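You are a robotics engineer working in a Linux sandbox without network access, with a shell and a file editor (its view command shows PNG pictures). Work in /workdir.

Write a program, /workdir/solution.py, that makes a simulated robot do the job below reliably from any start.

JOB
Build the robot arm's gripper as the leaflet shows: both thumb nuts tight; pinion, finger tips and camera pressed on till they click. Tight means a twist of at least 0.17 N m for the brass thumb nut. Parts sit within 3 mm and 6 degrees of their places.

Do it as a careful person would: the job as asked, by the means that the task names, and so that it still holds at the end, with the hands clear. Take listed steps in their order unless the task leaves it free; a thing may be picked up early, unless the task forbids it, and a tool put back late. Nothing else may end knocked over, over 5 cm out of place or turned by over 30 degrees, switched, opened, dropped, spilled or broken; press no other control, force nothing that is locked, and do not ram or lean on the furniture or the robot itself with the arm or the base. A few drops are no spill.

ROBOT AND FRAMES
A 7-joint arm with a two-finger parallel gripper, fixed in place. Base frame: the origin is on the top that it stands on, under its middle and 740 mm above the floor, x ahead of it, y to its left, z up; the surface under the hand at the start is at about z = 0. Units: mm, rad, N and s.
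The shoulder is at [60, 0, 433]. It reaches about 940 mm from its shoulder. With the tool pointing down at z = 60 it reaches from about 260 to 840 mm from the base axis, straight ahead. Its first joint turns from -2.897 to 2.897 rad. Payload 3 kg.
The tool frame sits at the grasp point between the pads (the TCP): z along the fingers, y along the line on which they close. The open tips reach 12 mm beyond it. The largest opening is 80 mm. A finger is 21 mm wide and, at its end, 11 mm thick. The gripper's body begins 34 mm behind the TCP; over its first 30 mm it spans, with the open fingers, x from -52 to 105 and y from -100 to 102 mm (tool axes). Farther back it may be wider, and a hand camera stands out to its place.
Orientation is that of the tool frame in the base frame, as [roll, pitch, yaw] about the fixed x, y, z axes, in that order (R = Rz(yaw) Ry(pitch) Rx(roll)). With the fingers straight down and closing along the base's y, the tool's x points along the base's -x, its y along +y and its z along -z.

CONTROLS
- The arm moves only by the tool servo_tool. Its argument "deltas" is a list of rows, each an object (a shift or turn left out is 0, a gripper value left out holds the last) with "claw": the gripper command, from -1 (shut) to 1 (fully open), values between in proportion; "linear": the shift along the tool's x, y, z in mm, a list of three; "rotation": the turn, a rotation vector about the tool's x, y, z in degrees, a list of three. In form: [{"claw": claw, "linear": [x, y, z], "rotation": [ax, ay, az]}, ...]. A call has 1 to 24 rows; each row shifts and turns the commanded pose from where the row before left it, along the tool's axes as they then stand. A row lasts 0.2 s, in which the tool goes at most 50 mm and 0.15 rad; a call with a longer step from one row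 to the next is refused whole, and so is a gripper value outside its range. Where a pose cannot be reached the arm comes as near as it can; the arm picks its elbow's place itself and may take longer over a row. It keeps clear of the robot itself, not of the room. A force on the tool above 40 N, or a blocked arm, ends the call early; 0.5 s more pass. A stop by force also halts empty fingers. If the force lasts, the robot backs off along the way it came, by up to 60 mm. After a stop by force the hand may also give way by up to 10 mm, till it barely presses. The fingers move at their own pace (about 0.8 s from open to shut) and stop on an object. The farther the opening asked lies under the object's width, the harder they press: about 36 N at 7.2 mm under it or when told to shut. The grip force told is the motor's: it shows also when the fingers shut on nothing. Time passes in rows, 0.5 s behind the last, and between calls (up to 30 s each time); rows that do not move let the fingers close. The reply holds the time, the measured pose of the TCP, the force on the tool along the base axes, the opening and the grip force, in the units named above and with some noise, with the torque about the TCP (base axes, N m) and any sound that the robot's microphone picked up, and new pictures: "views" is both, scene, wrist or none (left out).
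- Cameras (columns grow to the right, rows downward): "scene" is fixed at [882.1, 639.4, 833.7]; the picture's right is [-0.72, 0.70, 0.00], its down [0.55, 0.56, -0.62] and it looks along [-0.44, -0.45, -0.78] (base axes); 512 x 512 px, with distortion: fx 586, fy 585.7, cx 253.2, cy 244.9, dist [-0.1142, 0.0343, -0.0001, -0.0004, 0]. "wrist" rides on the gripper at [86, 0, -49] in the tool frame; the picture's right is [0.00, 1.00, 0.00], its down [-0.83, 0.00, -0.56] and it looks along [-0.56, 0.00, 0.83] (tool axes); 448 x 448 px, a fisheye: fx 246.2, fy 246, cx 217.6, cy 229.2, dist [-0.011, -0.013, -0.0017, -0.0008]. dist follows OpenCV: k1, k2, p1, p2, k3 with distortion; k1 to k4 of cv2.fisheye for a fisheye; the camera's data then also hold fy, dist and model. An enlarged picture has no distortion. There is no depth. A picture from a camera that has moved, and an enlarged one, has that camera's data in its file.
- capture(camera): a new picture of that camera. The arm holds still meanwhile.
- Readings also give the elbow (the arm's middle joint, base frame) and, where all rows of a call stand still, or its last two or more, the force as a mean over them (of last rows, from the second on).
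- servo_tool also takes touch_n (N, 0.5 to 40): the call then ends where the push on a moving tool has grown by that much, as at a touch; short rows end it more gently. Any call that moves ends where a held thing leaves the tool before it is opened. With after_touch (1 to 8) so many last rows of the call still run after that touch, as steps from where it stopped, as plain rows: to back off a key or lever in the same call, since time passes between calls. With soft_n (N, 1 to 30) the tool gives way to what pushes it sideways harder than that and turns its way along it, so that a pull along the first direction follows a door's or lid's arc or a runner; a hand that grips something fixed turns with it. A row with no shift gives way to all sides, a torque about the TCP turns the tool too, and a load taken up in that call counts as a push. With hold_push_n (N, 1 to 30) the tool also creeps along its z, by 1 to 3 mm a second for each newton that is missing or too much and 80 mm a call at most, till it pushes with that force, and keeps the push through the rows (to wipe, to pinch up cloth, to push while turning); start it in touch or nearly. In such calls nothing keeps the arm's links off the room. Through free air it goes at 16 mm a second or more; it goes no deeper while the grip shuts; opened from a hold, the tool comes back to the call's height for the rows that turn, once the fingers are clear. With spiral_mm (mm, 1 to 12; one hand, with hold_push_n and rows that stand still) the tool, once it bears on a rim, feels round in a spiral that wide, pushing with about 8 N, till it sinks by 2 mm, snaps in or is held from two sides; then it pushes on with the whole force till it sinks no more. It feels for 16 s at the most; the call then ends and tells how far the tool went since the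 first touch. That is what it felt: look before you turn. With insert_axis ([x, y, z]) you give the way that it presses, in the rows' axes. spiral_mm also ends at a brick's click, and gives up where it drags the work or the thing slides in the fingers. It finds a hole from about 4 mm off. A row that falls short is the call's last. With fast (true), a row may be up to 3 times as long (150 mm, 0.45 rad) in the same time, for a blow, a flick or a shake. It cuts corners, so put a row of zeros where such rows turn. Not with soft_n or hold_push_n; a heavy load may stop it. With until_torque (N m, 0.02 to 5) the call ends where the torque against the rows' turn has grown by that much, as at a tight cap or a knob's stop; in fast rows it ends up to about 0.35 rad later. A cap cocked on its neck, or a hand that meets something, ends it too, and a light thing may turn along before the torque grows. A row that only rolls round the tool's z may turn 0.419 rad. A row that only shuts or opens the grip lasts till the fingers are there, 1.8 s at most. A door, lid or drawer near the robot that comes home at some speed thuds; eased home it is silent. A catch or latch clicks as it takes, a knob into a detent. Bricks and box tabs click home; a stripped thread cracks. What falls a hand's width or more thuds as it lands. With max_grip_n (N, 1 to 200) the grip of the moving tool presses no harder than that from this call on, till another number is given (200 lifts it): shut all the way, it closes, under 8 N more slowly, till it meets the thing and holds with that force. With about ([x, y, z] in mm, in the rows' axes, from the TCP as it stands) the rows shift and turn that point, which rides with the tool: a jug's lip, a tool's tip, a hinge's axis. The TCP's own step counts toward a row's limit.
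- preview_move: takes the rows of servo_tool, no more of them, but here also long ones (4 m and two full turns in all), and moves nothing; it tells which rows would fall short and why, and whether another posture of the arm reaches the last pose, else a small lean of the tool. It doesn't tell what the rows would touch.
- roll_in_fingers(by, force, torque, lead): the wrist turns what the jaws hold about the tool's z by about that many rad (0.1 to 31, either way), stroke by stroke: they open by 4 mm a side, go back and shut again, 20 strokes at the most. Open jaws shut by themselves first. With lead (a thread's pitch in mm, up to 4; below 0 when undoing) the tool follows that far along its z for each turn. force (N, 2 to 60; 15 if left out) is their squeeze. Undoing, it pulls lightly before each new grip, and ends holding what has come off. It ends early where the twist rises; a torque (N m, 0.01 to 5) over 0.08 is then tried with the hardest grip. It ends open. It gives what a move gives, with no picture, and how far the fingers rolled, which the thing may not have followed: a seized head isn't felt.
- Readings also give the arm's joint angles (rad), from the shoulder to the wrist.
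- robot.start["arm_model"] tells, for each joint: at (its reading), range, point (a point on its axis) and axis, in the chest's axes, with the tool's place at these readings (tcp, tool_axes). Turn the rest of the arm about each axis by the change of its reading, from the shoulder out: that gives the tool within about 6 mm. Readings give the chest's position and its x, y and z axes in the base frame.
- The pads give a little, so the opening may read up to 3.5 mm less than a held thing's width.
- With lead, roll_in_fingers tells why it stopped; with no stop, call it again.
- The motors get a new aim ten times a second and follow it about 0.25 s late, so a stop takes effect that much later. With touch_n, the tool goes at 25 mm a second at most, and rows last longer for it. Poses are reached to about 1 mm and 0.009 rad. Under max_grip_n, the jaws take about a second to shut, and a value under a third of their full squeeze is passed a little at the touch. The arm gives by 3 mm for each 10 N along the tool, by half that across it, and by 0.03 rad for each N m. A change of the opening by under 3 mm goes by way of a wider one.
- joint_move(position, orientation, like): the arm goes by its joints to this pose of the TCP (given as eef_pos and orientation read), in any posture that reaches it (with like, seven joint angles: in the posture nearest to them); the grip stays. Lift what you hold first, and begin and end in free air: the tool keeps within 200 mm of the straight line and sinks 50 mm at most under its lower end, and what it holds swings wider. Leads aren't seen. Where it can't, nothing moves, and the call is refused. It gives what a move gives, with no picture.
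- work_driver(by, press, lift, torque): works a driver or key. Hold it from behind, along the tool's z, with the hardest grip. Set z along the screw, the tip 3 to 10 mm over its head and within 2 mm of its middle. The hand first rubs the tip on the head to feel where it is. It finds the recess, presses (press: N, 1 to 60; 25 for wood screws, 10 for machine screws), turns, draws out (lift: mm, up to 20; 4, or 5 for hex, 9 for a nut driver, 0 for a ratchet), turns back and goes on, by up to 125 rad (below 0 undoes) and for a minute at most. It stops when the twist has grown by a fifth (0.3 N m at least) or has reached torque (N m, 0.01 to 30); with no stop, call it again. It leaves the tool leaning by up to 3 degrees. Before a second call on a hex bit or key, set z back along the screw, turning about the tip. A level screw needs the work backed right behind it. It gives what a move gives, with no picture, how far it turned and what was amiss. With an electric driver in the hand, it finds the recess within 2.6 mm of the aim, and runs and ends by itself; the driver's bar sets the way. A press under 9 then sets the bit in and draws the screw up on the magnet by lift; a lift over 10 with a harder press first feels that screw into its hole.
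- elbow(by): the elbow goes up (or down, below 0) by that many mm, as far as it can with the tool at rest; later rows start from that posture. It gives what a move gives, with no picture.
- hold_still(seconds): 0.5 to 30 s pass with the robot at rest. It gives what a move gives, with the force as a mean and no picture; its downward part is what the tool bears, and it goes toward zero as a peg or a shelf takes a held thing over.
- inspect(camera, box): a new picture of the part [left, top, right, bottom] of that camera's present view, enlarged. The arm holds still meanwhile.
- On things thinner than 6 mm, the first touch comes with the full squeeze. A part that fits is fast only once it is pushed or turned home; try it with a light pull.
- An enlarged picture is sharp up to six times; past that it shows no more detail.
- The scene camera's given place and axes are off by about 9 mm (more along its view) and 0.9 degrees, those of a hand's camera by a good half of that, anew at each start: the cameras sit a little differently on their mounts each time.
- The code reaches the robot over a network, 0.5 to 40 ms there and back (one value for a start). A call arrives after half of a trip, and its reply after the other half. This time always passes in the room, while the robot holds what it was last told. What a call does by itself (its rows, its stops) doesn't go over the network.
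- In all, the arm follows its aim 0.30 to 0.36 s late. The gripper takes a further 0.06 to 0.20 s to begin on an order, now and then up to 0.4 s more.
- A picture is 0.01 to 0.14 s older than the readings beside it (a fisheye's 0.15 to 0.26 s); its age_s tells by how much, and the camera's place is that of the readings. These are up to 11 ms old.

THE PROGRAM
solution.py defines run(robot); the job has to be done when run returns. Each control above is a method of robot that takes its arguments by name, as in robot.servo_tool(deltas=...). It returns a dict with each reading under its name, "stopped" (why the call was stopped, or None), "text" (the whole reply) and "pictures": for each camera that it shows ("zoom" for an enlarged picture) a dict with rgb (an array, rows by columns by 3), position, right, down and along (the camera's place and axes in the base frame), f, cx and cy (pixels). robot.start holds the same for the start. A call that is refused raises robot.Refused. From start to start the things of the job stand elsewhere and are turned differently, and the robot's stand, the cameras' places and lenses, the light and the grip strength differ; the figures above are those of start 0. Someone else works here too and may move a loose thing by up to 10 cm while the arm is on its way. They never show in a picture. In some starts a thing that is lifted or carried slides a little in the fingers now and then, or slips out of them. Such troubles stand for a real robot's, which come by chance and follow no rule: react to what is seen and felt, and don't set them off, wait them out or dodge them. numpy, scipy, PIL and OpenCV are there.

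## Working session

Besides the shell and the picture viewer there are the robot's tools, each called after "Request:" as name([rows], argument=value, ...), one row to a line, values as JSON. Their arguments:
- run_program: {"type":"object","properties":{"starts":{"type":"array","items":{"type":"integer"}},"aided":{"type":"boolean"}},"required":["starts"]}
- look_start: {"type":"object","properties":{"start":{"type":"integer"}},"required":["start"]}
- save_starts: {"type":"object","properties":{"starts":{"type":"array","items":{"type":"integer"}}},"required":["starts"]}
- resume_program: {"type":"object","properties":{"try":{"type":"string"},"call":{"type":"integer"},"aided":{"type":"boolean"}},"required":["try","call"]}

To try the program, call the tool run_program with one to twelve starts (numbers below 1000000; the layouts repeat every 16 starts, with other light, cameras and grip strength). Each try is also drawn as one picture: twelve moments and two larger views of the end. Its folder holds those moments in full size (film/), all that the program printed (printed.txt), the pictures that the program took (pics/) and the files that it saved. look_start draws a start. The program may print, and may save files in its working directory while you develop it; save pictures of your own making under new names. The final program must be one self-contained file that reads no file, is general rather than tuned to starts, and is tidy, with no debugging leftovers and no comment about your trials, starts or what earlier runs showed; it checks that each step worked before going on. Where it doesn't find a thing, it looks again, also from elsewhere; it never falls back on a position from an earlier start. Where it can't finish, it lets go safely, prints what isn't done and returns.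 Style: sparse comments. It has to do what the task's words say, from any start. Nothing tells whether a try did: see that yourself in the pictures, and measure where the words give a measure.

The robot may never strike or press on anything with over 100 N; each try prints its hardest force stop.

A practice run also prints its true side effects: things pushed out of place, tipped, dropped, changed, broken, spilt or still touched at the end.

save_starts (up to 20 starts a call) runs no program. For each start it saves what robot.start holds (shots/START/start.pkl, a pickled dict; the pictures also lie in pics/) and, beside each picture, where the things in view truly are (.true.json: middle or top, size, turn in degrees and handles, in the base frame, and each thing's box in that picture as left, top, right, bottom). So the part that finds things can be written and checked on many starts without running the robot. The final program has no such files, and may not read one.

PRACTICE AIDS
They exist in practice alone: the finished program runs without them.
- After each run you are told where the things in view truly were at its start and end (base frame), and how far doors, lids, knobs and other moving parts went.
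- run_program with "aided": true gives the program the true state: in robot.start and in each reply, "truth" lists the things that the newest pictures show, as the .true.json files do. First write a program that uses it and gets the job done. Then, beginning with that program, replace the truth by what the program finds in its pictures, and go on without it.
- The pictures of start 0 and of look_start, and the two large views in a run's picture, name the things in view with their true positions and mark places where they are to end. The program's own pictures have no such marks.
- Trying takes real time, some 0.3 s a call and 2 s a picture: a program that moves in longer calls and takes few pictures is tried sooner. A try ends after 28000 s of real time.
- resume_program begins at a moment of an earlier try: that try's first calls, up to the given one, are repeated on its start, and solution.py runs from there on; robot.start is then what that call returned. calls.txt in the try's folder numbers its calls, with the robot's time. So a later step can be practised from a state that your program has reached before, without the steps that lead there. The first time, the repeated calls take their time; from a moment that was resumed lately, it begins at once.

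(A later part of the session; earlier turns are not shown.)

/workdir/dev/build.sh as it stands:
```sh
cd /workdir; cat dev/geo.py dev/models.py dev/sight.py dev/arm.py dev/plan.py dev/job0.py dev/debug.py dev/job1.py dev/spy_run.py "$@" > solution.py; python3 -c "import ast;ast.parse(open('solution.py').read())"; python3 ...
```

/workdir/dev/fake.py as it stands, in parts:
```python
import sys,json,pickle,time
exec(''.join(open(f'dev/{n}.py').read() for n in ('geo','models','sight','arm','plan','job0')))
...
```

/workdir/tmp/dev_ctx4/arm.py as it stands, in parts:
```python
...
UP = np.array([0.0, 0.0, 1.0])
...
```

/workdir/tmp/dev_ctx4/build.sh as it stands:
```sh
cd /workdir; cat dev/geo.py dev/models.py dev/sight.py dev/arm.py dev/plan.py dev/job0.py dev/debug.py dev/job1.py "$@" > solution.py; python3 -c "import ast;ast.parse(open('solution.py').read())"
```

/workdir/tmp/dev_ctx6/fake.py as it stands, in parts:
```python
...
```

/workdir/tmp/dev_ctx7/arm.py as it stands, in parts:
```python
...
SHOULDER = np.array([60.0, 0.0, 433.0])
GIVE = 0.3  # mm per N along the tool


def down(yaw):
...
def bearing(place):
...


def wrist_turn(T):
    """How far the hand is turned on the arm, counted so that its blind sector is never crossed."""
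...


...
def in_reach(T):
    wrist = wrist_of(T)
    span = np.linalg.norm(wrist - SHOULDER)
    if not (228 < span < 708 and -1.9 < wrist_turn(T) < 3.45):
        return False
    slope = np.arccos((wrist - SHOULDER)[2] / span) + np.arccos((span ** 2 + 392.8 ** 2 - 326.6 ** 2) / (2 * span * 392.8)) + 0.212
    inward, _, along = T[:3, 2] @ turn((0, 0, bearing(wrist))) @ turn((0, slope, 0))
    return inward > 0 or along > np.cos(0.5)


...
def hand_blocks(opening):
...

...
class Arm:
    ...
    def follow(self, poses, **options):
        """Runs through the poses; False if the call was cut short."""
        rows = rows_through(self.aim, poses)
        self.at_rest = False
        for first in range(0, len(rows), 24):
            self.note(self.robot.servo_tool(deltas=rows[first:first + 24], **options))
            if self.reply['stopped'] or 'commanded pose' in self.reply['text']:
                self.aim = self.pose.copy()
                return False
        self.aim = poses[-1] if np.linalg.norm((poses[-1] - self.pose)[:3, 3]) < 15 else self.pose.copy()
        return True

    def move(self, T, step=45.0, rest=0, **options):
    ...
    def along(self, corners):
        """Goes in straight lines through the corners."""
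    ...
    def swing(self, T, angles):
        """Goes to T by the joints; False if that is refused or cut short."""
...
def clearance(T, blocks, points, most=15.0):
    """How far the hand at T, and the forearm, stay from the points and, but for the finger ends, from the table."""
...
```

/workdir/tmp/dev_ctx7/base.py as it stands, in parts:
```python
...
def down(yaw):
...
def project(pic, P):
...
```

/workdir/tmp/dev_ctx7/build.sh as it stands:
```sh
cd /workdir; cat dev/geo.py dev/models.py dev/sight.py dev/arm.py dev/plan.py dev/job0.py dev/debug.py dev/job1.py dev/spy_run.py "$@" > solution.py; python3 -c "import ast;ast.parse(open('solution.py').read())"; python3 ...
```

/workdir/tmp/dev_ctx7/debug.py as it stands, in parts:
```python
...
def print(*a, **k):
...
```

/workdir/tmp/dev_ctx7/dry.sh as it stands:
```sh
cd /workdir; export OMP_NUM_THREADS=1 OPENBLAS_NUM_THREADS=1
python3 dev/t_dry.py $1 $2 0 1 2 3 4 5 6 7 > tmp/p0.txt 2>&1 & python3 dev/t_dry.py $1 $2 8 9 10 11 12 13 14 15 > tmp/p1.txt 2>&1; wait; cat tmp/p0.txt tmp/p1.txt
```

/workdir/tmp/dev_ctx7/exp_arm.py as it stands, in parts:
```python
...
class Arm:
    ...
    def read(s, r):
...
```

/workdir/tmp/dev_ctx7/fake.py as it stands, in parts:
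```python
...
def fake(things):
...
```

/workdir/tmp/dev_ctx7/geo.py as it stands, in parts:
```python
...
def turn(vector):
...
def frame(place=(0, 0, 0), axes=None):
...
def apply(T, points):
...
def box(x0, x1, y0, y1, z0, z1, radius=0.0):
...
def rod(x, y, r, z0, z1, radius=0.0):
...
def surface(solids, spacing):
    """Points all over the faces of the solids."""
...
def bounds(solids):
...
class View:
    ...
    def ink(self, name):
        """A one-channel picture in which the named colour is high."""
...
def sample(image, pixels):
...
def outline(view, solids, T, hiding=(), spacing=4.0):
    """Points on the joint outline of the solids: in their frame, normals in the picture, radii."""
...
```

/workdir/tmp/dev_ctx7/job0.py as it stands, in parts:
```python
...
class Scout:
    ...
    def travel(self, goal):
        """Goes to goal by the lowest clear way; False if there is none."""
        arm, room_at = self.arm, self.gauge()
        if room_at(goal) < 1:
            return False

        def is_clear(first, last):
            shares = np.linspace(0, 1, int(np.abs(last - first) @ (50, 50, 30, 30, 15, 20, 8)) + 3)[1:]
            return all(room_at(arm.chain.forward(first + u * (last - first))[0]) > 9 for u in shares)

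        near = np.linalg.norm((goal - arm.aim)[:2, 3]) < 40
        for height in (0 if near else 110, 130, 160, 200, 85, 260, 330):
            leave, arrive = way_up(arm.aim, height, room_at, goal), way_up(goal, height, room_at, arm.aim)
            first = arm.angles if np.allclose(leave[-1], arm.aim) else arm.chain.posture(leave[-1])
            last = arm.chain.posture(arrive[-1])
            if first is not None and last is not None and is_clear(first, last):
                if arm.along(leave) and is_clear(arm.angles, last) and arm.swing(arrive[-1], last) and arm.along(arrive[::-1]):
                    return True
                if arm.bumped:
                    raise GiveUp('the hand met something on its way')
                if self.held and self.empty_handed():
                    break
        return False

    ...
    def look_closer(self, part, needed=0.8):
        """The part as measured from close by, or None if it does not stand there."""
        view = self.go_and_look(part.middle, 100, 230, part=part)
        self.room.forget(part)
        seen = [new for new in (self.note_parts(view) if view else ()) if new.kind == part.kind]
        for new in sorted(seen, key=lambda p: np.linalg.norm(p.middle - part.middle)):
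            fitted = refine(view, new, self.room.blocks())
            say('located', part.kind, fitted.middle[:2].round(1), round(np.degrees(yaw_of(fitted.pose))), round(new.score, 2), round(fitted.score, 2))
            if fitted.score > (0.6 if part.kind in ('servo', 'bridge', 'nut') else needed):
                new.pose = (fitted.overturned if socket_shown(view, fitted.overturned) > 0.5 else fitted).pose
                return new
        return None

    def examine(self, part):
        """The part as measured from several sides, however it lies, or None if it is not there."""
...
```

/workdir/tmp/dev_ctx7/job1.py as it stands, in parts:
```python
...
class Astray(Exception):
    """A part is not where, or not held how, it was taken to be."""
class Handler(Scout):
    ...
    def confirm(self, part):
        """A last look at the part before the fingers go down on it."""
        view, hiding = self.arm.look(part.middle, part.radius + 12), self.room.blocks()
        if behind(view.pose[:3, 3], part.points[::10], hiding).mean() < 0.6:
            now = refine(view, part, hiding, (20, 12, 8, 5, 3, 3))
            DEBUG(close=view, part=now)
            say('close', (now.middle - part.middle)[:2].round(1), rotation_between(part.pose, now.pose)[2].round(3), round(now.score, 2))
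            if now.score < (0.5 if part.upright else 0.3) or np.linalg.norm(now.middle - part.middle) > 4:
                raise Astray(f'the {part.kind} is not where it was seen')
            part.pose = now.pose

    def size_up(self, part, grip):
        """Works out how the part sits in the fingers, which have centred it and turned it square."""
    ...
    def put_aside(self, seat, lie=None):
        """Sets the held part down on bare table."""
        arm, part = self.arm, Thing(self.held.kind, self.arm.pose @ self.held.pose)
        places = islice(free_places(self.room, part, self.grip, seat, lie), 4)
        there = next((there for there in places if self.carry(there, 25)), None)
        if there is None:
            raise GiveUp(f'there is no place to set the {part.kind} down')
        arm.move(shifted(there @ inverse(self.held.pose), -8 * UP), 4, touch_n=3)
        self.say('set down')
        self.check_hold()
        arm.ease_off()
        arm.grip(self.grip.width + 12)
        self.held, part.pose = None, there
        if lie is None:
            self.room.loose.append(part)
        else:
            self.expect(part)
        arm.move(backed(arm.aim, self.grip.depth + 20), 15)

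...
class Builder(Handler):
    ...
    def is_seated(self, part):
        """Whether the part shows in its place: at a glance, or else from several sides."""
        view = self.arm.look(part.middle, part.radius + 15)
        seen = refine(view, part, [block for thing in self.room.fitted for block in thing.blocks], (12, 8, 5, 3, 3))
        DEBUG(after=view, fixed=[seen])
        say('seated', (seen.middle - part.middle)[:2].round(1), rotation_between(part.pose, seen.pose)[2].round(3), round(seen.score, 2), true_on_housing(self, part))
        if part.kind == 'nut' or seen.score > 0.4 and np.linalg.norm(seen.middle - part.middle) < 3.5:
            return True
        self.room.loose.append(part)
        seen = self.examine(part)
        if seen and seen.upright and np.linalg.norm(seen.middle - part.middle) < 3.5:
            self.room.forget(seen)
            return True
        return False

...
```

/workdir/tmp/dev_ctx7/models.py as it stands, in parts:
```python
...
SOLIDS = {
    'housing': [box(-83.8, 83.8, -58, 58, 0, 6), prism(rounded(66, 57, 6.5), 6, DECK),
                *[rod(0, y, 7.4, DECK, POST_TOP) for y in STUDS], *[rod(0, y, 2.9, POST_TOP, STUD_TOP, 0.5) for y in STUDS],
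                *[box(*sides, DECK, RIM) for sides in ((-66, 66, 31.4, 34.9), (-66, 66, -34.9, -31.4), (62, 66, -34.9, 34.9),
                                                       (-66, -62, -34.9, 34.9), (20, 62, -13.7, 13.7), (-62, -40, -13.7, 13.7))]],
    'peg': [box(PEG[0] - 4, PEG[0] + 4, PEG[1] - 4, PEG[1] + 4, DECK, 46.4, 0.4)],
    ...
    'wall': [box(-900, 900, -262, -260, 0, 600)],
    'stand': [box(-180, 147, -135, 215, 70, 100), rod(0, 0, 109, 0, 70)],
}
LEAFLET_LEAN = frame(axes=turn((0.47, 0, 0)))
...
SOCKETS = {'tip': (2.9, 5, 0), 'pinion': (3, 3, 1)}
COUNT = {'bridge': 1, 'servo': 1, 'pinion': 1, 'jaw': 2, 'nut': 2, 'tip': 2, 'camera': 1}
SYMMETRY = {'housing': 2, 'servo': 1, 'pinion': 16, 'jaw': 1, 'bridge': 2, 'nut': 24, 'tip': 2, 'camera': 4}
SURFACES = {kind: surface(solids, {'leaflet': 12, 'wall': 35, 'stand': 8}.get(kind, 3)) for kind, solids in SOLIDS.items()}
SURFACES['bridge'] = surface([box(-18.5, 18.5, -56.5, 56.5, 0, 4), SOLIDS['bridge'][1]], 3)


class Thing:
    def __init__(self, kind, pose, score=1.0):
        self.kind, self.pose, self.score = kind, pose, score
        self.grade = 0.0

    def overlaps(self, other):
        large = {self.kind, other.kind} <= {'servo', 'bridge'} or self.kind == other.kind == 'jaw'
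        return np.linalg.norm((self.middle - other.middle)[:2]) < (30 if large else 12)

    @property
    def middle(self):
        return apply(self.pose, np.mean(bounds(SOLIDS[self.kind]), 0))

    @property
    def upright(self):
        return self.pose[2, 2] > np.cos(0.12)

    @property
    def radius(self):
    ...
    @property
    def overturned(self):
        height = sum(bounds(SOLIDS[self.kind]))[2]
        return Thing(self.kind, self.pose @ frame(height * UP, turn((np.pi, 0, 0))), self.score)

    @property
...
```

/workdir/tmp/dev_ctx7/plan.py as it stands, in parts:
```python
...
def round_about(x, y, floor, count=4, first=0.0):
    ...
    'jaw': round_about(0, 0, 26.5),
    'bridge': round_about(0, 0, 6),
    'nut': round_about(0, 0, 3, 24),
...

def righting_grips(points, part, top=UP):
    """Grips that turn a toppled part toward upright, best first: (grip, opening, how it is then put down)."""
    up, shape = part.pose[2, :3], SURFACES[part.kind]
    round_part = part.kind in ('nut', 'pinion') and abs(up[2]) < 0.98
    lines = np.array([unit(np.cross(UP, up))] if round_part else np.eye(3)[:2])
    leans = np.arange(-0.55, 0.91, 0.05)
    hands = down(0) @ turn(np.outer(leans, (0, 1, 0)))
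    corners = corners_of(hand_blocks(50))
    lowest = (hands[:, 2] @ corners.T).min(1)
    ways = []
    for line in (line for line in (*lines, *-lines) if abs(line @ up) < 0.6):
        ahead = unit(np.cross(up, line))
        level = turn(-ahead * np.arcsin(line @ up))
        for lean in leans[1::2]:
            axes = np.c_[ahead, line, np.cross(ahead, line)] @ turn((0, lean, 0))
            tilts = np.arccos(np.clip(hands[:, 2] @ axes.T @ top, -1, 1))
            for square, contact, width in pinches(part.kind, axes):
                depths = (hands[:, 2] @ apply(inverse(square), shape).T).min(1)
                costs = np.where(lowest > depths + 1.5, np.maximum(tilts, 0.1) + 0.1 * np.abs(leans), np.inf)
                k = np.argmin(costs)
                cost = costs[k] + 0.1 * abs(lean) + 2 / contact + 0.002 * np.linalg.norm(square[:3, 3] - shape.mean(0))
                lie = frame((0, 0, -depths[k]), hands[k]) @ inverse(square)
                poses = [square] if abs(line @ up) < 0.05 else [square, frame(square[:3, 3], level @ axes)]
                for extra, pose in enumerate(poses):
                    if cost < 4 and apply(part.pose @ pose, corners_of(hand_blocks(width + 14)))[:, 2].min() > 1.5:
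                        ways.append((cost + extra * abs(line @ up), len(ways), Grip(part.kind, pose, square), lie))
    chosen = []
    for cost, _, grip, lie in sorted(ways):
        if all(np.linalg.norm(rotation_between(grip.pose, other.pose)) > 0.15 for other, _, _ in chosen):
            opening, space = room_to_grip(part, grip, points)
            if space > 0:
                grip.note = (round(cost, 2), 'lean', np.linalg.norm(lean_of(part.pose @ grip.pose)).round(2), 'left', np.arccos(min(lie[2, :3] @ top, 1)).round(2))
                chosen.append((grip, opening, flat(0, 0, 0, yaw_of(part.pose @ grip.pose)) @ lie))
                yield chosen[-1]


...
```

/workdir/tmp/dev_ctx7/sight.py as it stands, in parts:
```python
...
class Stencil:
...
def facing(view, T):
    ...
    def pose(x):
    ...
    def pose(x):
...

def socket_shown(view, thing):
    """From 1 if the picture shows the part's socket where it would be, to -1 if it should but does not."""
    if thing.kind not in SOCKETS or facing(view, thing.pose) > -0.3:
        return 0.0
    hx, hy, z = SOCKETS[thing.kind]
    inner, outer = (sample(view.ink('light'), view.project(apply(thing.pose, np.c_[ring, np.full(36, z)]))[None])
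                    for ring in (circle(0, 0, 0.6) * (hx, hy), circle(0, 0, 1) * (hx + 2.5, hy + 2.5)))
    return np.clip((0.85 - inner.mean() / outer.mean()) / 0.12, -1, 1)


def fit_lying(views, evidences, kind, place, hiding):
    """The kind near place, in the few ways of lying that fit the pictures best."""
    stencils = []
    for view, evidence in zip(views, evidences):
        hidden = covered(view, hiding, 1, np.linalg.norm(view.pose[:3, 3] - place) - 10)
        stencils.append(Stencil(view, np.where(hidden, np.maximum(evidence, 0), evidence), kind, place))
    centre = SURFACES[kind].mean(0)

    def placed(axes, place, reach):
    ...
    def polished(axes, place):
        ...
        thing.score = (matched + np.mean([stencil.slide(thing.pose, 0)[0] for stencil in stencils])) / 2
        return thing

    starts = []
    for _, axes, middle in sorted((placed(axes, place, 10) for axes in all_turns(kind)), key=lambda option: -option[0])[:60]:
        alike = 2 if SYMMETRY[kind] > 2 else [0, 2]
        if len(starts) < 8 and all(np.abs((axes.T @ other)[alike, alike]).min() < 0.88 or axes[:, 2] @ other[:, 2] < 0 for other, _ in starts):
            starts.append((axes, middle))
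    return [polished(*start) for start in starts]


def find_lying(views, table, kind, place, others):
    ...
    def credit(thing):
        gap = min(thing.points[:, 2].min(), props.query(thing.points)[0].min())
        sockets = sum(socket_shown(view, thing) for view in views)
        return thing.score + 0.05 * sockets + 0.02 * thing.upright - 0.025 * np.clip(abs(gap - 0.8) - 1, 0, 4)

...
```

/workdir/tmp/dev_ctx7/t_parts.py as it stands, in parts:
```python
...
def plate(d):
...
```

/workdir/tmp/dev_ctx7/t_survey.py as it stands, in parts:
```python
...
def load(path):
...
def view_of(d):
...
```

```bash
cd /workdir; python3 - <<'E'
import re
def sub(path, old, new, n=1):
    s=open(path).read(); assert s.count(old)>=1,(path,old); assert n==0 or s.count(old)==n,(path,old,s.count(old)); open(path,'w').write(s.replace(old,new))
sub('dev/models.py',"""    'stand': [box(-180, 147, -135, 215, 70, 100), rod(0, 0, 109, 0, 70)],
""","""    'stand': [box(-230, 147, -135, 215, 70, 100), rod(0, 0, 109, 0, 70), rod(-185, 165, 38, 100, 600)],
""")
sub('dev/models.py',"""SURFACES['bridge'] = surface([box(-18.5, 18.5, -56.5, 56.5, 0, 4), SOLIDS['bridge'][1]], 3)
""","""SURFACES['bridge'] = surface([box(-18.5, 18.5, -56.5, 56.5, 0, 4), SOLIDS['bridge'][1]], 3)
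# The robot keeps a margin from its own plate.
SURFACES['stand'] = surface([box(-240, 157, -145, 225, 60, 110), *SOLIDS['stand'][1:]], 8)
""")
sub('dev/models.py','''    def overturned(self):
        height = sum(bounds(SOLIDS[self.kind]))[2]
        return Thing(self.kind, self.pose @ frame(height * UP, turn((np.pi, 0, 0))), self.score)
''','''    def flipped(self):
        """The other way of lying that has the same outline."""
        centre, spin = np.mean(bounds(SOLIDS[self.kind]), 0), turn((0, 0, np.pi) if self.kind == 'servo' else (np.pi, 0, 0))
        return Thing(self.kind, self.pose @ frame(centre - spin @ centre, spin), self.score)
''')
sub('dev/models.py',"""COUNT = {""","""SHAFT = surface([rod(0, 0, 5, 40, 46)], 1)
COUNT = {""")
sub('dev/sight.py','''def socket_shown(view, thing):
    """From 1 if the picture shows the part's socket where it would be, to -1 if it should but does not."""
    if thing.kind not in SOCKETS''','''def mark_shown(view, thing):
    """From 1 if the picture shows the part's socket or brass shaft where it would be, to -1 if it should but does not."""
    if thing.kind == 'servo' and facing(view, thing.pose) > -0.2:
        shaft, body = (sample(view.ink('warm'), view.project(points)[None]) for points in (apply(thing.pose, SHAFT), thing.points))
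        return np.clip((shaft.max() - np.median(body) - 0.15) / 0.08, -1, 1)
    if thing.kind not in SOCKETS''')
sub('dev/sight.py','''def fit_lying(views''','''def right_way_round(views, thing):
    return thing.flipped if sum(mark_shown(view, thing.flipped) - mark_shown(view, thing) for view in views) > 0.5 else thing


def fit_lying(views''')
sub('dev/sight.py','''    return [polished(*start) for start in starts]''','''    return [right_way_round(views, polished(*start)) for start in starts]''')
sub('dev/sight.py','''        sockets = sum(socket_shown(view, thing) for view in views)
        return thing.score + 0.05 * sockets +''','''        marks = sum(mark_shown(view, thing) for view in views)
        return thing.score + 0.05 * marks +''')
sub('dev/job0.py','''(fitted.overturned if socket_shown(view, fitted.overturned) > 0.5 else fitted).pose''','''right_way_round([view], fitted).pose''')
sub('dev/job1.py','''            part.pose = now.pose

''','''            part.pose = right_way_round([view], now).pose
            if part.pose is not now.pose:
                raise Astray(f'the {part.kind} lies the other way round')

''')
sub('dev/job1.py','''        if part.kind == 'nut' or seen.score > 0.4 and np.linalg.norm(seen.middle - part.middle) < 3.5:
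            return True
        self.room.loose.append(part)
        seen = self.examine(part)
        if seen and seen.upright and np.linalg.norm(seen.middle - part.middle) < 3.5:
''','''        if part.kind == 'nut' or seen.score > 0.4 and right_way_round([view], seen).coincides(part):
            return True
        self.room.loose.append(part)
        seen = self.examine(part)
        if seen and seen.coincides(part):
''')
sub('dev/models.py','''    @property
    def middle(self):''','''    def coincides(self, other):
        return self.upright and np.linalg.norm((self.pose - other.pose)[:3, 3]) < 3.5

    @property
    def middle(self):''')
# reach
sub('dev/arm.py','''GIVE = 0.3  # mm per N along the tool
''','''GIVE = 0.3  # mm per N along the tool
MAST_BEARING = 1.86  # beyond it the forearm meets the mast
''')
sub('dev/arm.py','''    if not (228 < span < 708 and -1.9 < wrist_turn(T) < 3.45):''','''    if not (228 < span < 708 and -1.9 < wrist_turn(T) < 3.45 and bearing(wrist) < MAST_BEARING):''')
sub('dev/arm.py','''        """Runs through the poses; False if the call was cut short."""''','''        """Runs through the poses; False if the call was cut short or fell short."""''')
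sub('dev/arm.py','''            if self.reply['stopped'] or 'commanded pose' in self.reply['text']:
                self.aim = self.pose.copy()
                return False
        self.aim = poses[-1] if np.linalg.norm((poses[-1] - self.pose)[:3, 3]) < 15 else self.pose.copy()
        return True
''','''            aim = poses[:first + 24][-1]
            if self.reply['stopped'] or 'commanded pose' in self.reply['text'] or np.linalg.norm((aim - self.pose)[:3, 3]) > 15:
                self.aim = self.pose.copy()
                return False
        self.aim = poses[-1]
        return True
''')
sub('dev/job1.py','''-8 * UP), 4, touch_n=3)''','''-8 * UP), 2.5, touch_n=3)''')
sub('dev/plan.py',"""'bridge': round_about(0, 0, 6),""","""'bridge': round_about(0, 0, 7),""")
sub('dev/plan.py',"def righting_grips(points, part, top=UP):","def righting_grips(points, part):")
sub('dev/plan.py',"hands[:, 2] @ axes.T @ top","hands[:, 2] @ axes[2]")
sub('dev/plan.py',"min(lie[2, :3] @ top, 1)","min(lie[2, 2], 1)")
E
grep -n "commanded pose" runs/042_start63/spy.txt | cut -c1-60,300-600 | head -5; grep -n "out of reach" runs/042_start63/spy.txt | tail -5 | cut -c1-600
```

```text
57:57 servo_tool {'touch_n': 4} rows=12 | time: 84.8 | eef_plow a turn about the tool's z of: [2.443, -4.887] | stopped in row 12: the force on the tool changed by as much as was asked; the commanded pose now lies on the row's line, as far along as the tool got
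90:90 servo_tool {'touch_n': 4} rows=5 | time: 125.0 | eef_ps allow a turn about the tool's z of: [3.142, -4.189] | stopped in row 4: the force on the tool changed by as much as was asked; the commanded pose now lies on the row's line, as far along as the tool got
117:117 servo_tool {'touch_n': 3} rows=9 | time: 164.1 | eefs allow a turn about the tool's z of: [4.538, -2.443] | stopped in row 9: the force on the tool changed by as much as was asked; the commanded pose now lies on the row's line, as far along as the tool got
143:143 servo_tool {'touch_n': 4} rows=10 | time: 203.0 | eeoints allow a turn about the tool's z of: [5.585, -1.571] | stopped in row 10: the force on the tool changed by as much as was asked; the commanded pose now lies on the row's line, as far along as the tool got
173:173 servo_tool {'touch_n': 3} rows=9 | time: 241.3 | eefoints allow a turn about the tool's z of: [5.061, -2.269] | stopped in row 9: the force on the tool changed by as much as was asked; the commanded pose now lies on the row's line, as far along as the tool got
651:651 servo_tool {} rows=4 | time: 1274.2 | eef_pos: [-47.5, 297.6, 165.5] | orientation: [-3.138, 0.201, 1.429] | contact_force: [-0.4, 0.3, 0.1] | moment: [0.02, -0.02, -0.04] | grip_width: 0.3 | grasp_force: 27.6 | joint angles: [2.756, 0.11, -0.785, 2.84, 0.443, 0.435, -3.028] | out of reach, approached as far as the arm can: row 1 (row 1: the arm would meet the robot's body; short by 24.0 mm and 0.0 rad) | joints allow a turn about the tool's z of: [5.061, 0.0] | stops so far: 1
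652:652 servo_tool {} rows=6 | time: 1275.5 | eef_pos: [-47.5, 297.6, 165.5] | orientation: [-3.138, 0.201, 1.429] | contact_force: [0.3, 0.5, -0.3] | moment: [0.02, -0.02, -0.01] | grip_width: 0.3 | grasp_force: 27.7 | joint angles: [2.756, 0.11, -0.785, 2.84, 0.443, 0.435, -3.028] | out of reach, approached as far as the arm can: row 1 (row 1: the arm would meet the robot's body; short by 27.0 mm and 0.0 rad) | joints allow a turn about the tool's z of: [5.061, 0.0] | stops so far: 1
653:653 servo_tool {} rows=2 | time: 1278.9 | eef_pos: [-47.5, 297.7, 165.5] | orientation: [-3.138, 0.201, 1.429] | contact_force: [0.0, -0.1, 0.0] | moment: [0.0, 0.0, 0.02] | grip_width: 0.3 | grasp_force: 27.7 | joint angles: [2.756, 0.11, -0.785, 2.84, 0.443, 0.435, -3.028] | out of reach, approached as far as the arm can: row 1 (row 1: the arm would meet the robot's body; short by 18.0 mm and 0.0 rad) | joints allow a turn about the tool's z of: [5.061, 0.0] | stops so far: 1
654:654 servo_tool {} rows=4 | time: 1280.8 | eef_pos: [-47.5, 297.6, 165.5] | orientation: [-3.138, 0.201, 1.429] | contact_force: [-0.4, 0.0, 0.9] | moment: [0.01, 0.02, 0.01] | grip_width: 0.3 | grasp_force: 27.3 | joint angles: [2.756, 0.11, -0.785, 2.84, 0.443, 0.435, -3.028] | out of reach, approached as far as the arm can: row 1 (row 1: the arm would meet the robot's body; short by 25.0 mm and 0.0 rad) | joints allow a turn about the tool's z of: [5.061, 0.0] | stops so far: 1
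655:655 servo_tool {} rows=6 | time: 1282.2 | eef_pos: [-47.5, 297.7, 165.5] | orientation: [-3.138, 0.201, 1.429] | contact_force: [0.1, 0.0, 0.1] | moment: [0.0, 0.0, 0.02] | grip_width: 0.3 | grasp_force: 27.8 | joint angles: [2.756, 0.11, -0.785, 2.84, 0.443, 0.435, -3.028] | out of reach, approached as far as the arm can: row 1 (row 1: the arm would meet the robot's body; short by 29.0 mm and 0.0 rad) | joints allow a turn about the tool's z of: [5.061, 0.0] | stops so far: 1
```

```bash
cd /workdir; cat > dev/ed.py <<'E'
def sub(path, old, new, n=1):
    s=open(path).read(); assert s.count(old)>=1,(path,old); assert n==0 or s.count(old)==n,(path,old,s.count(old)); open(path,'w').write(s.replace(old,new))
E
python3 - <<'E'
exec(open('dev/ed.py').read())
sub('dev/arm.py','''            aim = poses[:first + 24][-1]
            if self.reply['stopped'] or 'commanded pose' in self.reply['text'] or np.linalg.norm((aim - self.pose)[:3, 3]) > 15:
''','''            text, miss = self.reply['text'], np.linalg.norm((poses[:first + 24][-1] - self.pose)[:3, 3])
            if self.reply['stopped'] or 'commanded pose' in text or miss > (2.5 if 'out of reach' in text else 15):
''')
sub('dev/job0.py','''                if arm.along(leave) and is_clear(arm.angles, last) and arm.swing(arrive[-1], last) and arm.along(arrive[::-1]):
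''','''                free = arm.along(leave) or not arm.reply['stopped']
                if free and is_clear(arm.angles, last) and arm.swing(arrive[-1], last) and arm.along(arrive[::-1]):
''')
E
sh dev/dry.sh 0 0
```

```text
0 0 ok 10 g15 ser pin jaw jaw* jaw bri* bri nut* nut nut tip* tip tip cam
1 0 ok 8 g15 ser pin jaw jaw bri nut* nut* nut nut tip tip* tip cam
2 0 ok 5 g15 ser* ser pin jaw jaw bri nut nut tip tip cam
3 0 ok 6 g15 ser* ser pin jaw jaw* jaw bri* bri nut nut tip tip* tip cam
4 0 ok 9 g15 tip* ser pin jaw jaw* jaw bri nut nut tip tip cam
5 0 FAIL stuck [('bridge', array([143., 136.]), -63)] 10 g15 tip* ser pin jaw jaw <Bridge plate: the hand cannot get at the bridge.> <Bridge plate: the hand cannot get at the bridge.> <Bridge plate: the hand cannot get at the bridge.>
6 0 ok 8 g15 ser* ser pin jaw jaw* jaw bri* bri nut nut tip* tip tip cam
7 0 FAIL stuck [('bridge', array([108., 168.]), -6)] 6 g15 ser pin jaw jaw* jaw <Bridge plate: the hand cannot get at the bridge.> <Bridge plate: the hand cannot get at the bridge.> <Bridge plate: the hand cannot get at the bridge.>
8 0 ok 8 g15 ser* ser pin jaw jaw* jaw bri* bri nut* nut nut tip tip cam
9 0 ok 5 g15 ser pin jaw jaw* jaw bri nut nut tip tip cam
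10 0 ok 8 g15 ser pin jaw jaw bri* bri nut nut tip* tip tip* tip cam* cam
11 0 ok 6 g15 ser pin jaw jaw* jaw bri* bri nut nut tip tip cam
12 0 ok 6 g15 ser pin jaw jaw bri* bri nut nut tip* tip tip cam
13 0 ok 9 g15 ser pin* pin jaw* jaw jaw* jaw bri nut nut* nut tip* tip tip cam
14 0 FAIL stuck [('bridge', array([158., 181.]), -145)] 7 g15 ser pin jaw* jaw jaw <Bridge plate: the hand cannot get at the bridge.> <Bridge plate: the hand cannot get at the bridge.> <Bridge plate: the hand cannot get at the bridge.>
15 0 ok 8 g15 ser pin jaw* jaw jaw* jaw bri nut nut* nut tip* tip tip* tip cam* cam
```

```bash
cd /workdir; cat > tmp/t1.py <<'E'
exec(open('dev/fake.py').read())
import re,glob
P=surface(SOLIDS['stand'][:2],4)
def cl(T,w=38): return clearance(T,hand_blocks(w),P,40) 
def cl2(T,w):
    local=(P-T[:3,3])@T[:3,:3]; best=(99,None,None)
    for i,(x0,x1,y0,y1,front) in enumerate(hand_blocks(w)):
        x,y,z=local.T
        g=np.sqrt((np.maximum([np.abs(x-(x0+x1)/2)-(x1-x0)/2,np.abs(y-(y0+y1)/2)-(y1-y0)/2,z-front],0)**2).sum(0))
        k=g.argmin()
        if g[k]<best[0]: best=(round(g[k],1),i-6,local[k].round(),P[k].round())
    return best
T=frame((-47.2,296.4,23.4),Rotation.from_euler('xyz',[3.14,0.201,1.188]).as_matrix()); print('fail',cl2(T,38))
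for brg,w,z,r in [(1.6,-1.5,20,325),(1.6,0,20,328),(1.6,1.57,20,328),(1.6,3,20,280),(1.3,0,20,338),(1.3,3,20,292),(.8,0,20,259),(.8,3,20,251),(.8,1.57,20,261),(1.6,0,80,234),(1.6,1.57,80,280),(1.6,3,80,237)]:
    T=frame((60+r*np.cos(brg),r*np.sin(brg),z),down(w+np.pi+brg)); print(brg,w,z,cl2(T,80))
for f in sorted(glob.glob('runs/0[234]*/spy.txt')):
    best=(99,)
    for l in open(f):
        m=re.search(r'eef_pos: (\[.*?\]).*?orientation: (\[.*?\]).*?grip_width: ([\d.]+)',l)
        if m:
            p=json.loads(m[1])
            if p[2]<130 and np.hypot(p[0],p[1])<380:
                c=cl2(frame(p,Rotation.from_euler('xyz',json.loads(m[2])).as_matrix()),float(m[3]))
                if c[0]<best[0]: best=(*c,'BODY' if 'body' in l else '')
    if best[0]<20: print(f[5:16],best)
E
python3 tmp/t1.py
```

```text
fail (np.float64(17.0), 4, array([-68.,  78., -50.]), array([  4., 215.,  86.]))
1.6 -1.5 20 (np.float64(3.1), 0, array([  33., -107.,  -54.]), array([ 28., 215.,  74.]))
1.6 0 20 (np.float64(9.5), 5, array([113.,  14., -58.]), array([ 40., 215.,  78.]))
1.6 1.57 20 (np.float64(8.0), 0, array([-34., 112., -54.]), array([ 20., 215.,  74.]))
1.6 3 20 (np.float64(5.1), 4, array([-57.,  73., -80.]), array([118., 215., 100.]))
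1.3 0 20 (np.float64(7.6), 5, array([110., -19., -54.]), array([139., 215.,  74.]))
1.3 3 20 (np.float64(5.2), 4, array([-57.,  35., -54.]), array([147., 215.,  74.]))
0.8 0 20 (np.float64(9.2), 0, array([ 44.,  87., -54.]), array([147., 215.,  74.]))
0.8 3 20 (np.float64(2.9), 4, array([-55., -73., -80.]), array([147., 204., 100.]))
0.8 1.57 20 (np.float64(0.0), 0, array([-32., 103., -54.]), array([147., 135.,  74.]))
1.6 0 80 (np.float64(6.4), -1, array([ 17.,  67., -20.]), array([-14., 215., 100.]))
1.6 1.57 80 (np.float64(0.0), -1, array([ -9.,  67., -20.]), array([ 45., 212., 100.]))
1.6 3 80 (np.float64(4.0), -1, array([-15.,  67., -20.]), array([118., 215., 100.]))
025_start7/ (np.float64(3.6), 6, array([ 65.,  16., -53.]), array([ 80., 215., 100.]), '')
026_start7/ (np.float64(3.2), 6, array([ 62., -16., -54.]), array([129., 215., 100.]), '')
033_start16 (np.float64(1.8), 0, array([  37., -102.,  -29.]), array([144.,  96.,  70.]), '')
033_start21 (np.float64(9.1), 5, array([ 82.,  17., -37.]), array([147., 155., 100.]), '')
033_start26 (np.float64(5.7), 0, array([  41., -103.,  -27.]), array([144.,  41.,  70.]), '')
037_start0/ (np.float64(0.0), 0, array([  35., -103.,  -32.]), array([144.,  96.,  70.]), '')
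038_start36 (np.float64(6.4), 4, array([-58.,  74., -69.]), array([147., 196., 100.]), '')
038_start38 (np.float64(14.4), 5, array([117., -15., -43.]), array([ 147., -135.,  100.]), '')
041_start47 (np.float64(2.7), 5, array([106.,  15., -48.]), array([  0., 215.,  98.]), '')
042_start43 (np.float64(3.5), 0, array([ 38., 105., -29.]), array([144., 180.,  70.]), '')
042_start44 (np.float64(5.9), 0, array([ 41.,  90., -28.]), array([144., 212.,  70.]), '')
042_start46 (np.float64(1.2), 0, array([ 36.,  36., -32.]), array([144., 212.,  70.]), '')
042_start63 (np.float64(17.0), 4, array([-68.,  78., -50.]), array([  4., 215.,  86.]), 'BODY')
```

```bash
cd /workdir; python3 - <<'E'
exec(open('dev/ed.py').read())
sub('dev/models.py',"""# The robot keeps a margin from its own plate.
SURFACES['stand'] = surface([box(-240, 157, -145, 225, 60, 110), *SOLIDS['stand'][1:]], 8)
""","")
E
sh dev/dry.sh 0 0; python3 dev/t_exam2.py runs/038_start38/log.pkl,runs/042_start34/log.pkl,runs/033_start21/log.pkl,runs/029_start9/log.pkl,runs/029_start2/log.pkl 2>&1 | cut -c1-220
```

```text
0 0 ok 8 g15 ser pin jaw jaw* jaw bri* bri nut* nut nut tip* tip tip cam
1 0 ok 8 g15 ser pin jaw jaw bri nut* nut* nut nut tip tip* tip cam
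2 0 ok 5 g15 ser* ser pin jaw jaw bri nut nut tip tip cam
3 0 ok 6 g15 ser* ser pin jaw jaw* jaw bri* bri nut nut tip tip* tip cam
4 0 ok 9 g15 tip* ser pin jaw jaw* jaw bri nut nut tip tip cam
5 0 ok 10 g15 tip* ser pin jaw jaw bri* bri nut nut tip tip cam* cam
6 0 ok 8 g15 ser* ser pin jaw jaw* jaw bri* bri nut nut tip* tip tip cam
7 0 ok 7 g15 ser pin jaw jaw* jaw bri* bri nut nut tip* tip tip cam
8 0 ok 8 g15 ser* ser pin jaw jaw* jaw bri* bri nut* nut nut tip tip cam
9 0 ok 5 g15 ser pin jaw jaw* jaw bri nut nut tip tip cam
10 0 ok 8 g15 ser pin jaw jaw bri* bri nut nut tip* tip tip* tip cam* cam
11 0 ok 6 g15 ser pin jaw jaw* jaw bri* bri nut nut tip tip cam
12 0 ok 6 g15 ser pin jaw jaw bri* bri nut nut tip* tip tip cam
13 0 ok 8 g15 ser pin* pin jaw* jaw jaw* jaw bri nut nut* nut tip* tip tip cam
14 0 ok 6 g15 ser pin jaw* jaw jaw bri* bri nut nut tip tip cam
15 0 ok 7 g15 ser pin jaw* jaw jaw* jaw bri nut nut* nut tip* tip tip* tip cam* cam
```

```bash
cd /workdir; cat dev/t_survey.py | head -20; cat > tmp/t2.py <<'E'
import sys,glob
exec(open('dev/t_survey.py').read().split("if __name__")[0])
for f in sorted(glob.glob('runs/*/log.pkl')):
    out=[]
    try:
      for d in load(f):
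        for key,pk in (('close','part'),('after','fixed'),('survey','parts')):
            if key in d and pk in d:
                ps=d[pk] if isinstance(d[pk],list) else [d[pk]]
                for p in ps:
                    if p[0]=='servo' and isinstance(d[key],dict):
                        v=view_of(d[key]); t=Thing(*p)
                        def raw(t):
                            s,b=(sample(v.ink('warm'), v.project(points)[None]) for points in (apply(t.pose, SHAFT), t.points)); return round(float(s.max()-np.median(b)),2)
                        out.append(f'{key[0]}{raw(t)}/{raw(t.flipped)}')
    except Exception as e: out.append(str(e)[:30])
    print(f[5:16],*out)
E
python3 tmp/t2.py
```

```text
import sys,json,pickle,time
exec(''.join(open(f'dev/{n}.py').read() for n in ('geo','models','sight','arm')))
np.set_printoptions(precision=1,suppress=True,linewidth=200)
def load(path):
    f=open(path,'rb')
    while True:
        try: yield pickle.load(f)
        except EOFError: return
def view_of(d):
    v=View(d['picture']); v.pose=d['pose']; v.tool=d['tool']; v.width=d['width']
    v.hand=[(s,v.tool) for s in hand_solids(d['width'])]; return v
def draw(v,things,im=None):
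    im=v.rgb.copy() if im is None else im
    for p in things:
        patch,c=silhouette(v,SOLIDS[p.kind],p.pose); cs,_=cv2.findContours(patch,0,1); cv2.drawContours(im,cs,-1,(255,0,255),1,offset=tuple(map(int,c)))
        cv2.putText(im,f'{p.kind[:3]} {p.score:.2f}',tuple(map(int,c)),0,.4,(255,255,0))
    return im
def sheet(ims,name='tmp/a.png',cols=4):
    ims=list(ims)
    while len(ims)%cols: ims.append(ims[0]*0)
012_start0/
014_start1/
014_start7/ s0.03/0.75
015_start1/
017_start6/ s0.55/0.02 s0.04/0.49 s0.02/-0.01 s0.15/0.16 s0.01/0.71 s0.01/0.7 s0.02/0.69 s0.01/0.69
018_start2/ s0.03/0.51 s0.02/0.03 s0.03/0.43 s0.03/0.11 s0.72/0.03 c0.73/0.39 s0.53/0.02 s0.02/0.02 s0.04/0.04 s0.48/0.04
024_start7/ s0.55/0.03 s0.54/0.01 s0.75/0.02 c0.75/0.0 a0.76/0.03
025_start2/ s0.48/0.03 s0.38/0.03 s0.02/0.15 s0.71/0.03 c0.72/0.01
025_start7/ s0.55/0.04 s0.55/0.01 s0.76/0.02 c0.73/0.0 a0.75/0.04
026_start2/ s0.48/0.03 s0.42/0.03 s0.02/0.12 s0.7/0.03 c0.71/0.01 s0.64/0.02 c0.7/0.01 a0.71/0.05 s0.04/0.02 s0.04/0.01 s0.02/0.02 s0.03/0.02 s0.04/0.06 s0.01/0.02
026_start7/ s0.56/0.04 s0.55/0.01 s0.77/0.02 c0.74/0.0 a0.75/0.03
027_start2/ s0.49/0.03 s0.4/0.03 s0.01/0.1 s0.71/0.02 c0.71/0.01 s0.63/0.02 c0.71/0.01 a0.71/0.05
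029_start2/ s0.49/0.03 s0.41/0.03 s0.02/0.15 s0.71/0.03 c0.7/0.01 s0.64/0.02 c0.7/0.01 a0.72/0.05
029_start9/ s0.53/0.04 s0.04/0.05 s0.65/0.01 c0.72/0.02 a0.72/0.05 s0.01/0.0
030_start9/ s0.56/0.02
031_start9/ s0.56/0.01
032_start9/ s0.5/0.04 s0.04/0.04
033_start21 s0.42/0.07 s0.51/0.02 s0.46/0.01 s0.63/0.01 s0.46/0.01 c0.74/0.06 s0.77/0.02 c0.76/0.05 a0.74/0.01
038_start38 s0.46/0.01 s0.44/0.03 s0.0/0.0 s0.64/0.02 c0.73/0.01 s0.68/0.02 c0.71/0.01 a0.71/0.04
042_start34 s0.55/0.01 s0.62/0.01 c0.72/0.63 s0.65/0.01 c0.73/0.04 a0.74/0.0
```

```bash
cd /workdir; python3 - <<'E'
exec(open('dev/ed.py').read())
sub('dev/sight.py',"np.median(body) - 0.15) / 0.08","np.median(body) - 0.22) / 0.1")
E
sh dev/build.sh
```

```text
(no output)
```

Request:
run_program(starts=[39,63,47,51,53,54], aided=true)

```text
start 39: the program ran to its end; ended at 876 s after 521 calls; force stops 0; side effects: none; picture: runs/045_start39/film.png
truly, at the start (base frame, mm): black gripper servo middle [422.0, 164.0, 23.0], turned 65.0 degrees; blue toothed jaw middle [470.0, 246.0, 29.0], turned -49.0 degrees; blue toothed jaw middle [659.0, 449.0, 29.0], turned 25.0 degrees; grey bridge plate middle [108.0, 169.0, 8.0], turned -6.0 degrees; orange pinion middle [505.0, 504.0, 6.0], turned 14.0 degrees; red finger tip middle [225.0, 111.0, 12.0], turned -78.0 degrees; red finger tip middle [343.0, 32.0, 12.0], turned -142.0 degrees; brass thumb nut middle [227.0, 270.0, 7.0], turned -46.0 degrees; brass thumb nut middle [310.0, 397.0, 7.0], turned -28.0 degrees; green camera middle [240.0, 223.0, 14.0], turned 86.0 degrees; leaflet middle [594.0, 68.0, 133.0], turned -135.0 degrees; tape measure middle [325.0, -297.0, 33.0], turned -111.0 degrees
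truly, at the end (base frame, mm): black gripper servo middle [389.0, 304.0, 30.0], turned -134.0 degrees; blue toothed jaw middle [390.0, 321.0, 63.0], turned 46.0 degrees; blue toothed jaw middle [403.0, 301.0, 63.0], turned -135.0 degrees; grey bridge plate middle [396.0, 311.0, 67.0], turned 45.0 degrees; orange pinion middle [396.0, 311.0, 52.0], turned 0.0 degrees; red finger tip middle [370.0, 285.0, 90.0], turned -135.0 degrees; red finger tip middle [423.0, 338.0, 90.0], turned -135.0 degrees; brass thumb nut middle [363.0, 344.0, 71.0], turned 71.0 degrees; brass thumb nut middle [429.0, 279.0, 71.0], turned -171.0 degrees; green camera middle [397.0, 380.0, 48.0], turned 45.0 degrees; leaflet middle [594.0, 68.0, 133.0], turned -135.0 degrees
The gripper is built.

start 63: the program ran to its end; ended at 965 s after 582 calls; force stops 0; side effects: none; picture: runs/045_start63/film.png
truly, at the start (base frame, mm): black gripper servo middle [100.0, 371.0, 23.0], turned 63.0 degrees; blue toothed jaw middle [402.0, 749.0, 29.0], turned 179.0 degrees; blue toothed jaw middle [536.0, 661.0, 29.0], turned -165.0 degrees; grey bridge plate middle [221.0, 303.0, 8.0], turned -83.0 degrees; orange pinion middle [307.0, 581.0, 6.0], turned 71.0 degrees; red finger tip middle [337.0, 399.0, 12.0], turned 131.0 degrees; red finger tip middle [261.0, 131.0, 12.0], turned -31.0 degrees; brass thumb nut middle [-48.0, 295.0, 7.0], turned 63.0 degrees; brass thumb nut middle [29.0, 337.0, 7.0], turned -124.0 degrees; green camera middle [123.0, 267.0, 14.0], turned -8.0 degrees
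truly, at the end (base frame, mm): black gripper servo middle [247.0, 446.0, 30.0], turned -136.0 degrees; blue toothed jaw middle [249.0, 463.0, 63.0], turned 46.0 degrees; blue toothed jaw middle [261.0, 443.0, 63.0], turned -135.0 degrees; grey bridge plate middle [254.0, 452.0, 67.0], turned -135.0 degrees; red finger tip middle [282.0, 480.0, 90.0], turned -135.0 degrees; red finger tip middle [228.0, 426.0, 90.0], turned 45.0 degrees; brass thumb nut middle [287.0, 420.0, 71.0], turned 4.0 degrees; brass thumb nut middle [222.0, 485.0, 71.0], turned 23.0 degrees; green camera middle [256.0, 522.0, 48.0], turned -135.0 degrees; leaflet middle [529.0, 298.0, 133.0], turned -144.0 degrees
Jaw 1: the jaw is not where it was seen.
The gripper is built.

start 47: the program ran to its end; ended at 1180 s after 707 calls; force stops 0; side effects: none; picture: runs/045_start47/film.png
truly, at the start (base frame, mm): black gripper servo middle [100.0, 371.0, 23.0], turned 63.0 degrees; blue toothed jaw middle [402.0, 749.0, 29.0], turned 179.0 degrees; blue toothed jaw middle [536.0, 661.0, 29.0], turned -165.0 degrees; grey bridge plate middle [221.0, 303.0, 8.0], turned -83.0 degrees; orange pinion middle [307.0, 581.0, 6.0], turned 71.0 degrees; red finger tip middle [337.0, 399.0, 12.0], turned 131.0 degrees; red finger tip middle [261.0, 131.0, 12.0], turned -31.0 degrees; brass thumb nut middle [-48.0, 295.0, 7.0], turned 63.0 degrees; brass thumb nut middle [29.0, 337.0, 7.0], turned -124.0 degrees; green camera middle [123.0, 267.0, 14.0], turned -8.0 degrees
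truly, at the end (base frame, mm): black gripper servo middle [247.0, 445.0, 30.0], turned -134.0 degrees; blue toothed jaw middle [247.0, 462.0, 63.0], turned 45.0 degrees; blue toothed jaw middle [262.0, 443.0, 63.0], turned -135.0 degrees; grey bridge plate middle [255.0, 452.0, 67.0], turned -135.0 degrees; red finger tip middle [281.0, 479.0, 90.0], turned -135.0 degrees; red finger tip middle [229.0, 426.0, 90.0], turned 45.0 degrees; brass thumb nut middle [287.0, 420.0, 71.0], turned 3.0 degrees; brass thumb nut middle [222.0, 485.0, 71.0], turned 14.0 degrees; green camera middle [256.0, 522.0, 48.0], turned -135.0 degrees; leaflet middle [529.0, 298.0, 133.0], turned -144.0 degrees
Finger tip 1: the tip slipped out of the fingers.
Finger tip 1: the tip slipped out of the fingers.
Finger tip 2: the tip slipped out of the fingers.
The gripper is built.

start 51: the program ran to its end; ended at 884 s after 521 calls; force stops 0; side effects: none; picture: runs/045_start51/film.png
truly, at the start (base frame, mm): black gripper servo middle [493.0, -200.0, 23.0], turned -26.0 degrees; blue toothed jaw middle [673.0, -553.0, 29.0], turned 127.0 degrees; blue toothed jaw middle [476.0, -452.0, 29.0], turned 86.0 degrees; grey bridge plate middle [237.0, -139.0, 8.0], turned 120.0 degrees; orange pinion middle [645.0, -401.0, 6.0], turned -179.0 degrees; red finger tip middle [497.0, -366.0, 12.0], turned 46.0 degrees; red finger tip middle [255.0, 31.0, 12.0], turned -39.0 degrees; brass thumb nut middle [395.0, -184.0, 8.0], turned 153.0 degrees; brass thumb nut middle [327.0, -143.0, 7.0], turned 84.0 degrees; green camera middle [435.0, -74.0, 14.0], turned -35.0 degrees; leaflet middle [214.0, -469.0, 133.0], turned 132.0 degrees
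truly, at the end (base frame, mm): black gripper servo middle [411.0, -283.0, 30.0], turned 135.0 degrees; blue toothed jaw middle [408.0, -296.0, 63.0], turned 135.0 degrees; blue toothed jaw middle [428.0, -283.0, 63.0], turned -45.0 degrees; grey bridge plate middle [418.0, -289.0, 67.0], turned 135.0 degrees; red finger tip middle [444.0, -317.0, 90.0], turned -45.0 degrees; red finger tip middle [391.0, -263.0, 90.0], turned -45.0 degrees; brass thumb nut middle [385.0, -322.0, 71.0], turned -138.0 degrees; brass thumb nut middle [450.0, -257.0, 71.0], turned -136.0 degrees; green camera middle [487.0, -291.0, 48.0], turned -45.0 degrees; leaflet middle [214.0, -469.0, 133.0], turned 132.0 degrees
The gripper is built.

start 53: the program ran to its end; ended at 883 s after 503 calls; force stops 0; side effects: none; picture: runs/045_start53/film.png
truly, at the start (base frame, mm): black gripper servo middle [480.0, 297.0, 23.0], turned -89.0 degrees; blue toothed jaw middle [381.0, 258.0, 29.0], turned 139.0 degrees; blue toothed jaw middle [564.0, 278.0, 29.0], turned 14.0 degrees; grey bridge plate middle [144.0, 135.0, 8.0], turned -63.0 degrees; orange pinion middle [628.0, 133.0, 6.0], turned 75.0 degrees; red finger tip middle [237.0, 263.0, 12.0], turned 4.0 degrees; red finger tip middle [454.0, 212.0, 12.0], turned -34.0 degrees; brass thumb nut middle [329.0, 181.0, 7.0], turned 13.0 degrees; brass thumb nut middle [283.0, 241.0, 7.0], turned 122.0 degrees; green camera middle [288.0, -53.0, 14.0], turned 113.0 degrees; leaflet middle [544.0, -160.0, 133.0], turned -173.0 degrees
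truly, at the end (base frame, mm): black gripper servo middle [440.0, 140.0, 30.0], turned 179.0 degrees; blue toothed jaw middle [453.0, 151.0, 63.0], turned 0.0 degrees; blue toothed jaw middle [447.0, 128.0, 63.0], turned -180.0 degrees; grey bridge plate middle [450.0, 141.0, 67.0], turned 0.0 degrees; red finger tip middle [412.0, 140.0, 90.0], turned 0.0 degrees; red finger tip middle [489.0, 140.0, 90.0], turned 0.0 degrees; brass thumb nut middle [450.0, 94.0, 71.0], turned 156.0 degrees; brass thumb nut middle [450.0, 186.0, 71.0], turned -85.0 degrees; green camera middle [500.0, 188.0, 48.0], turned -90.0 degrees; leaflet middle [544.0, -160.0, 133.0], turned -173.0 degrees
The gripper is built.

start 54: the program ran to its end; ended at 1081 s after 632 calls; force stops 0; side effects: none; picture: runs/045_start54/film.png
truly, at the start (base frame, mm): black gripper servo middle [253.0, -129.0, 23.0], turned -5.0 degrees; blue toothed jaw middle [442.0, -215.0, 29.0], turned 173.0 degrees; blue toothed jaw middle [548.0, -218.0, 29.0], turned 0.0 degrees; grey bridge plate middle [618.0, -75.0, 8.0], turned 34.0 degrees; orange pinion middle [312.0, -194.0, 6.0], turned -170.0 degrees; red finger tip middle [599.0, -165.0, 12.0], turned 135.0 degrees; red finger tip middle [811.0, -152.0, 12.0], turned -55.0 degrees; brass thumb nut middle [682.0, -184.0, 7.0], turned -40.0 degrees; brass thumb nut middle [495.0, -271.0, 7.0], turned -92.0 degrees; green camera middle [648.0, -277.0, 14.0], turned -105.0 degrees; leaflet middle [476.0, 129.0, 133.0], turned -1.0 degrees
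truly, at the end (base frame, mm): black gripper servo middle [510.0, -140.0, 30.0], turned 1.0 degrees; blue toothed jaw middle [498.0, -151.0, 63.0], turned -179.0 degrees; blue toothed jaw middle [501.0, -129.0, 63.0], turned -1.0 degrees; grey bridge plate middle [500.0, -140.0, 67.0], turned 0.0 degrees; orange pinion middle [500.0, -140.0, 52.0], turned -178.0 degrees; red finger tip middle [462.0, -140.0, 90.0], turned -180.0 degrees; red finger tip middle [537.0, -141.0, 90.0], turned 0.0 degrees; brass thumb nut middle [500.0, -94.0, 71.0], turned -60.0 degrees; brass thumb nut middle [500.0, -186.0, 71.0], turned -46.0 degrees; green camera middle [450.0, -188.0, 48.0], turned -180.0 degrees; leaflet middle [476.0, 129.0, 133.0], turned -1.0 degrees
Pinion: the pinion slipped out of the fingers.
Jaw 1: the jaw slipped out of the fingers.
Jaw 2: the jaw slipped out of the fingers.
The gripper is built.
```

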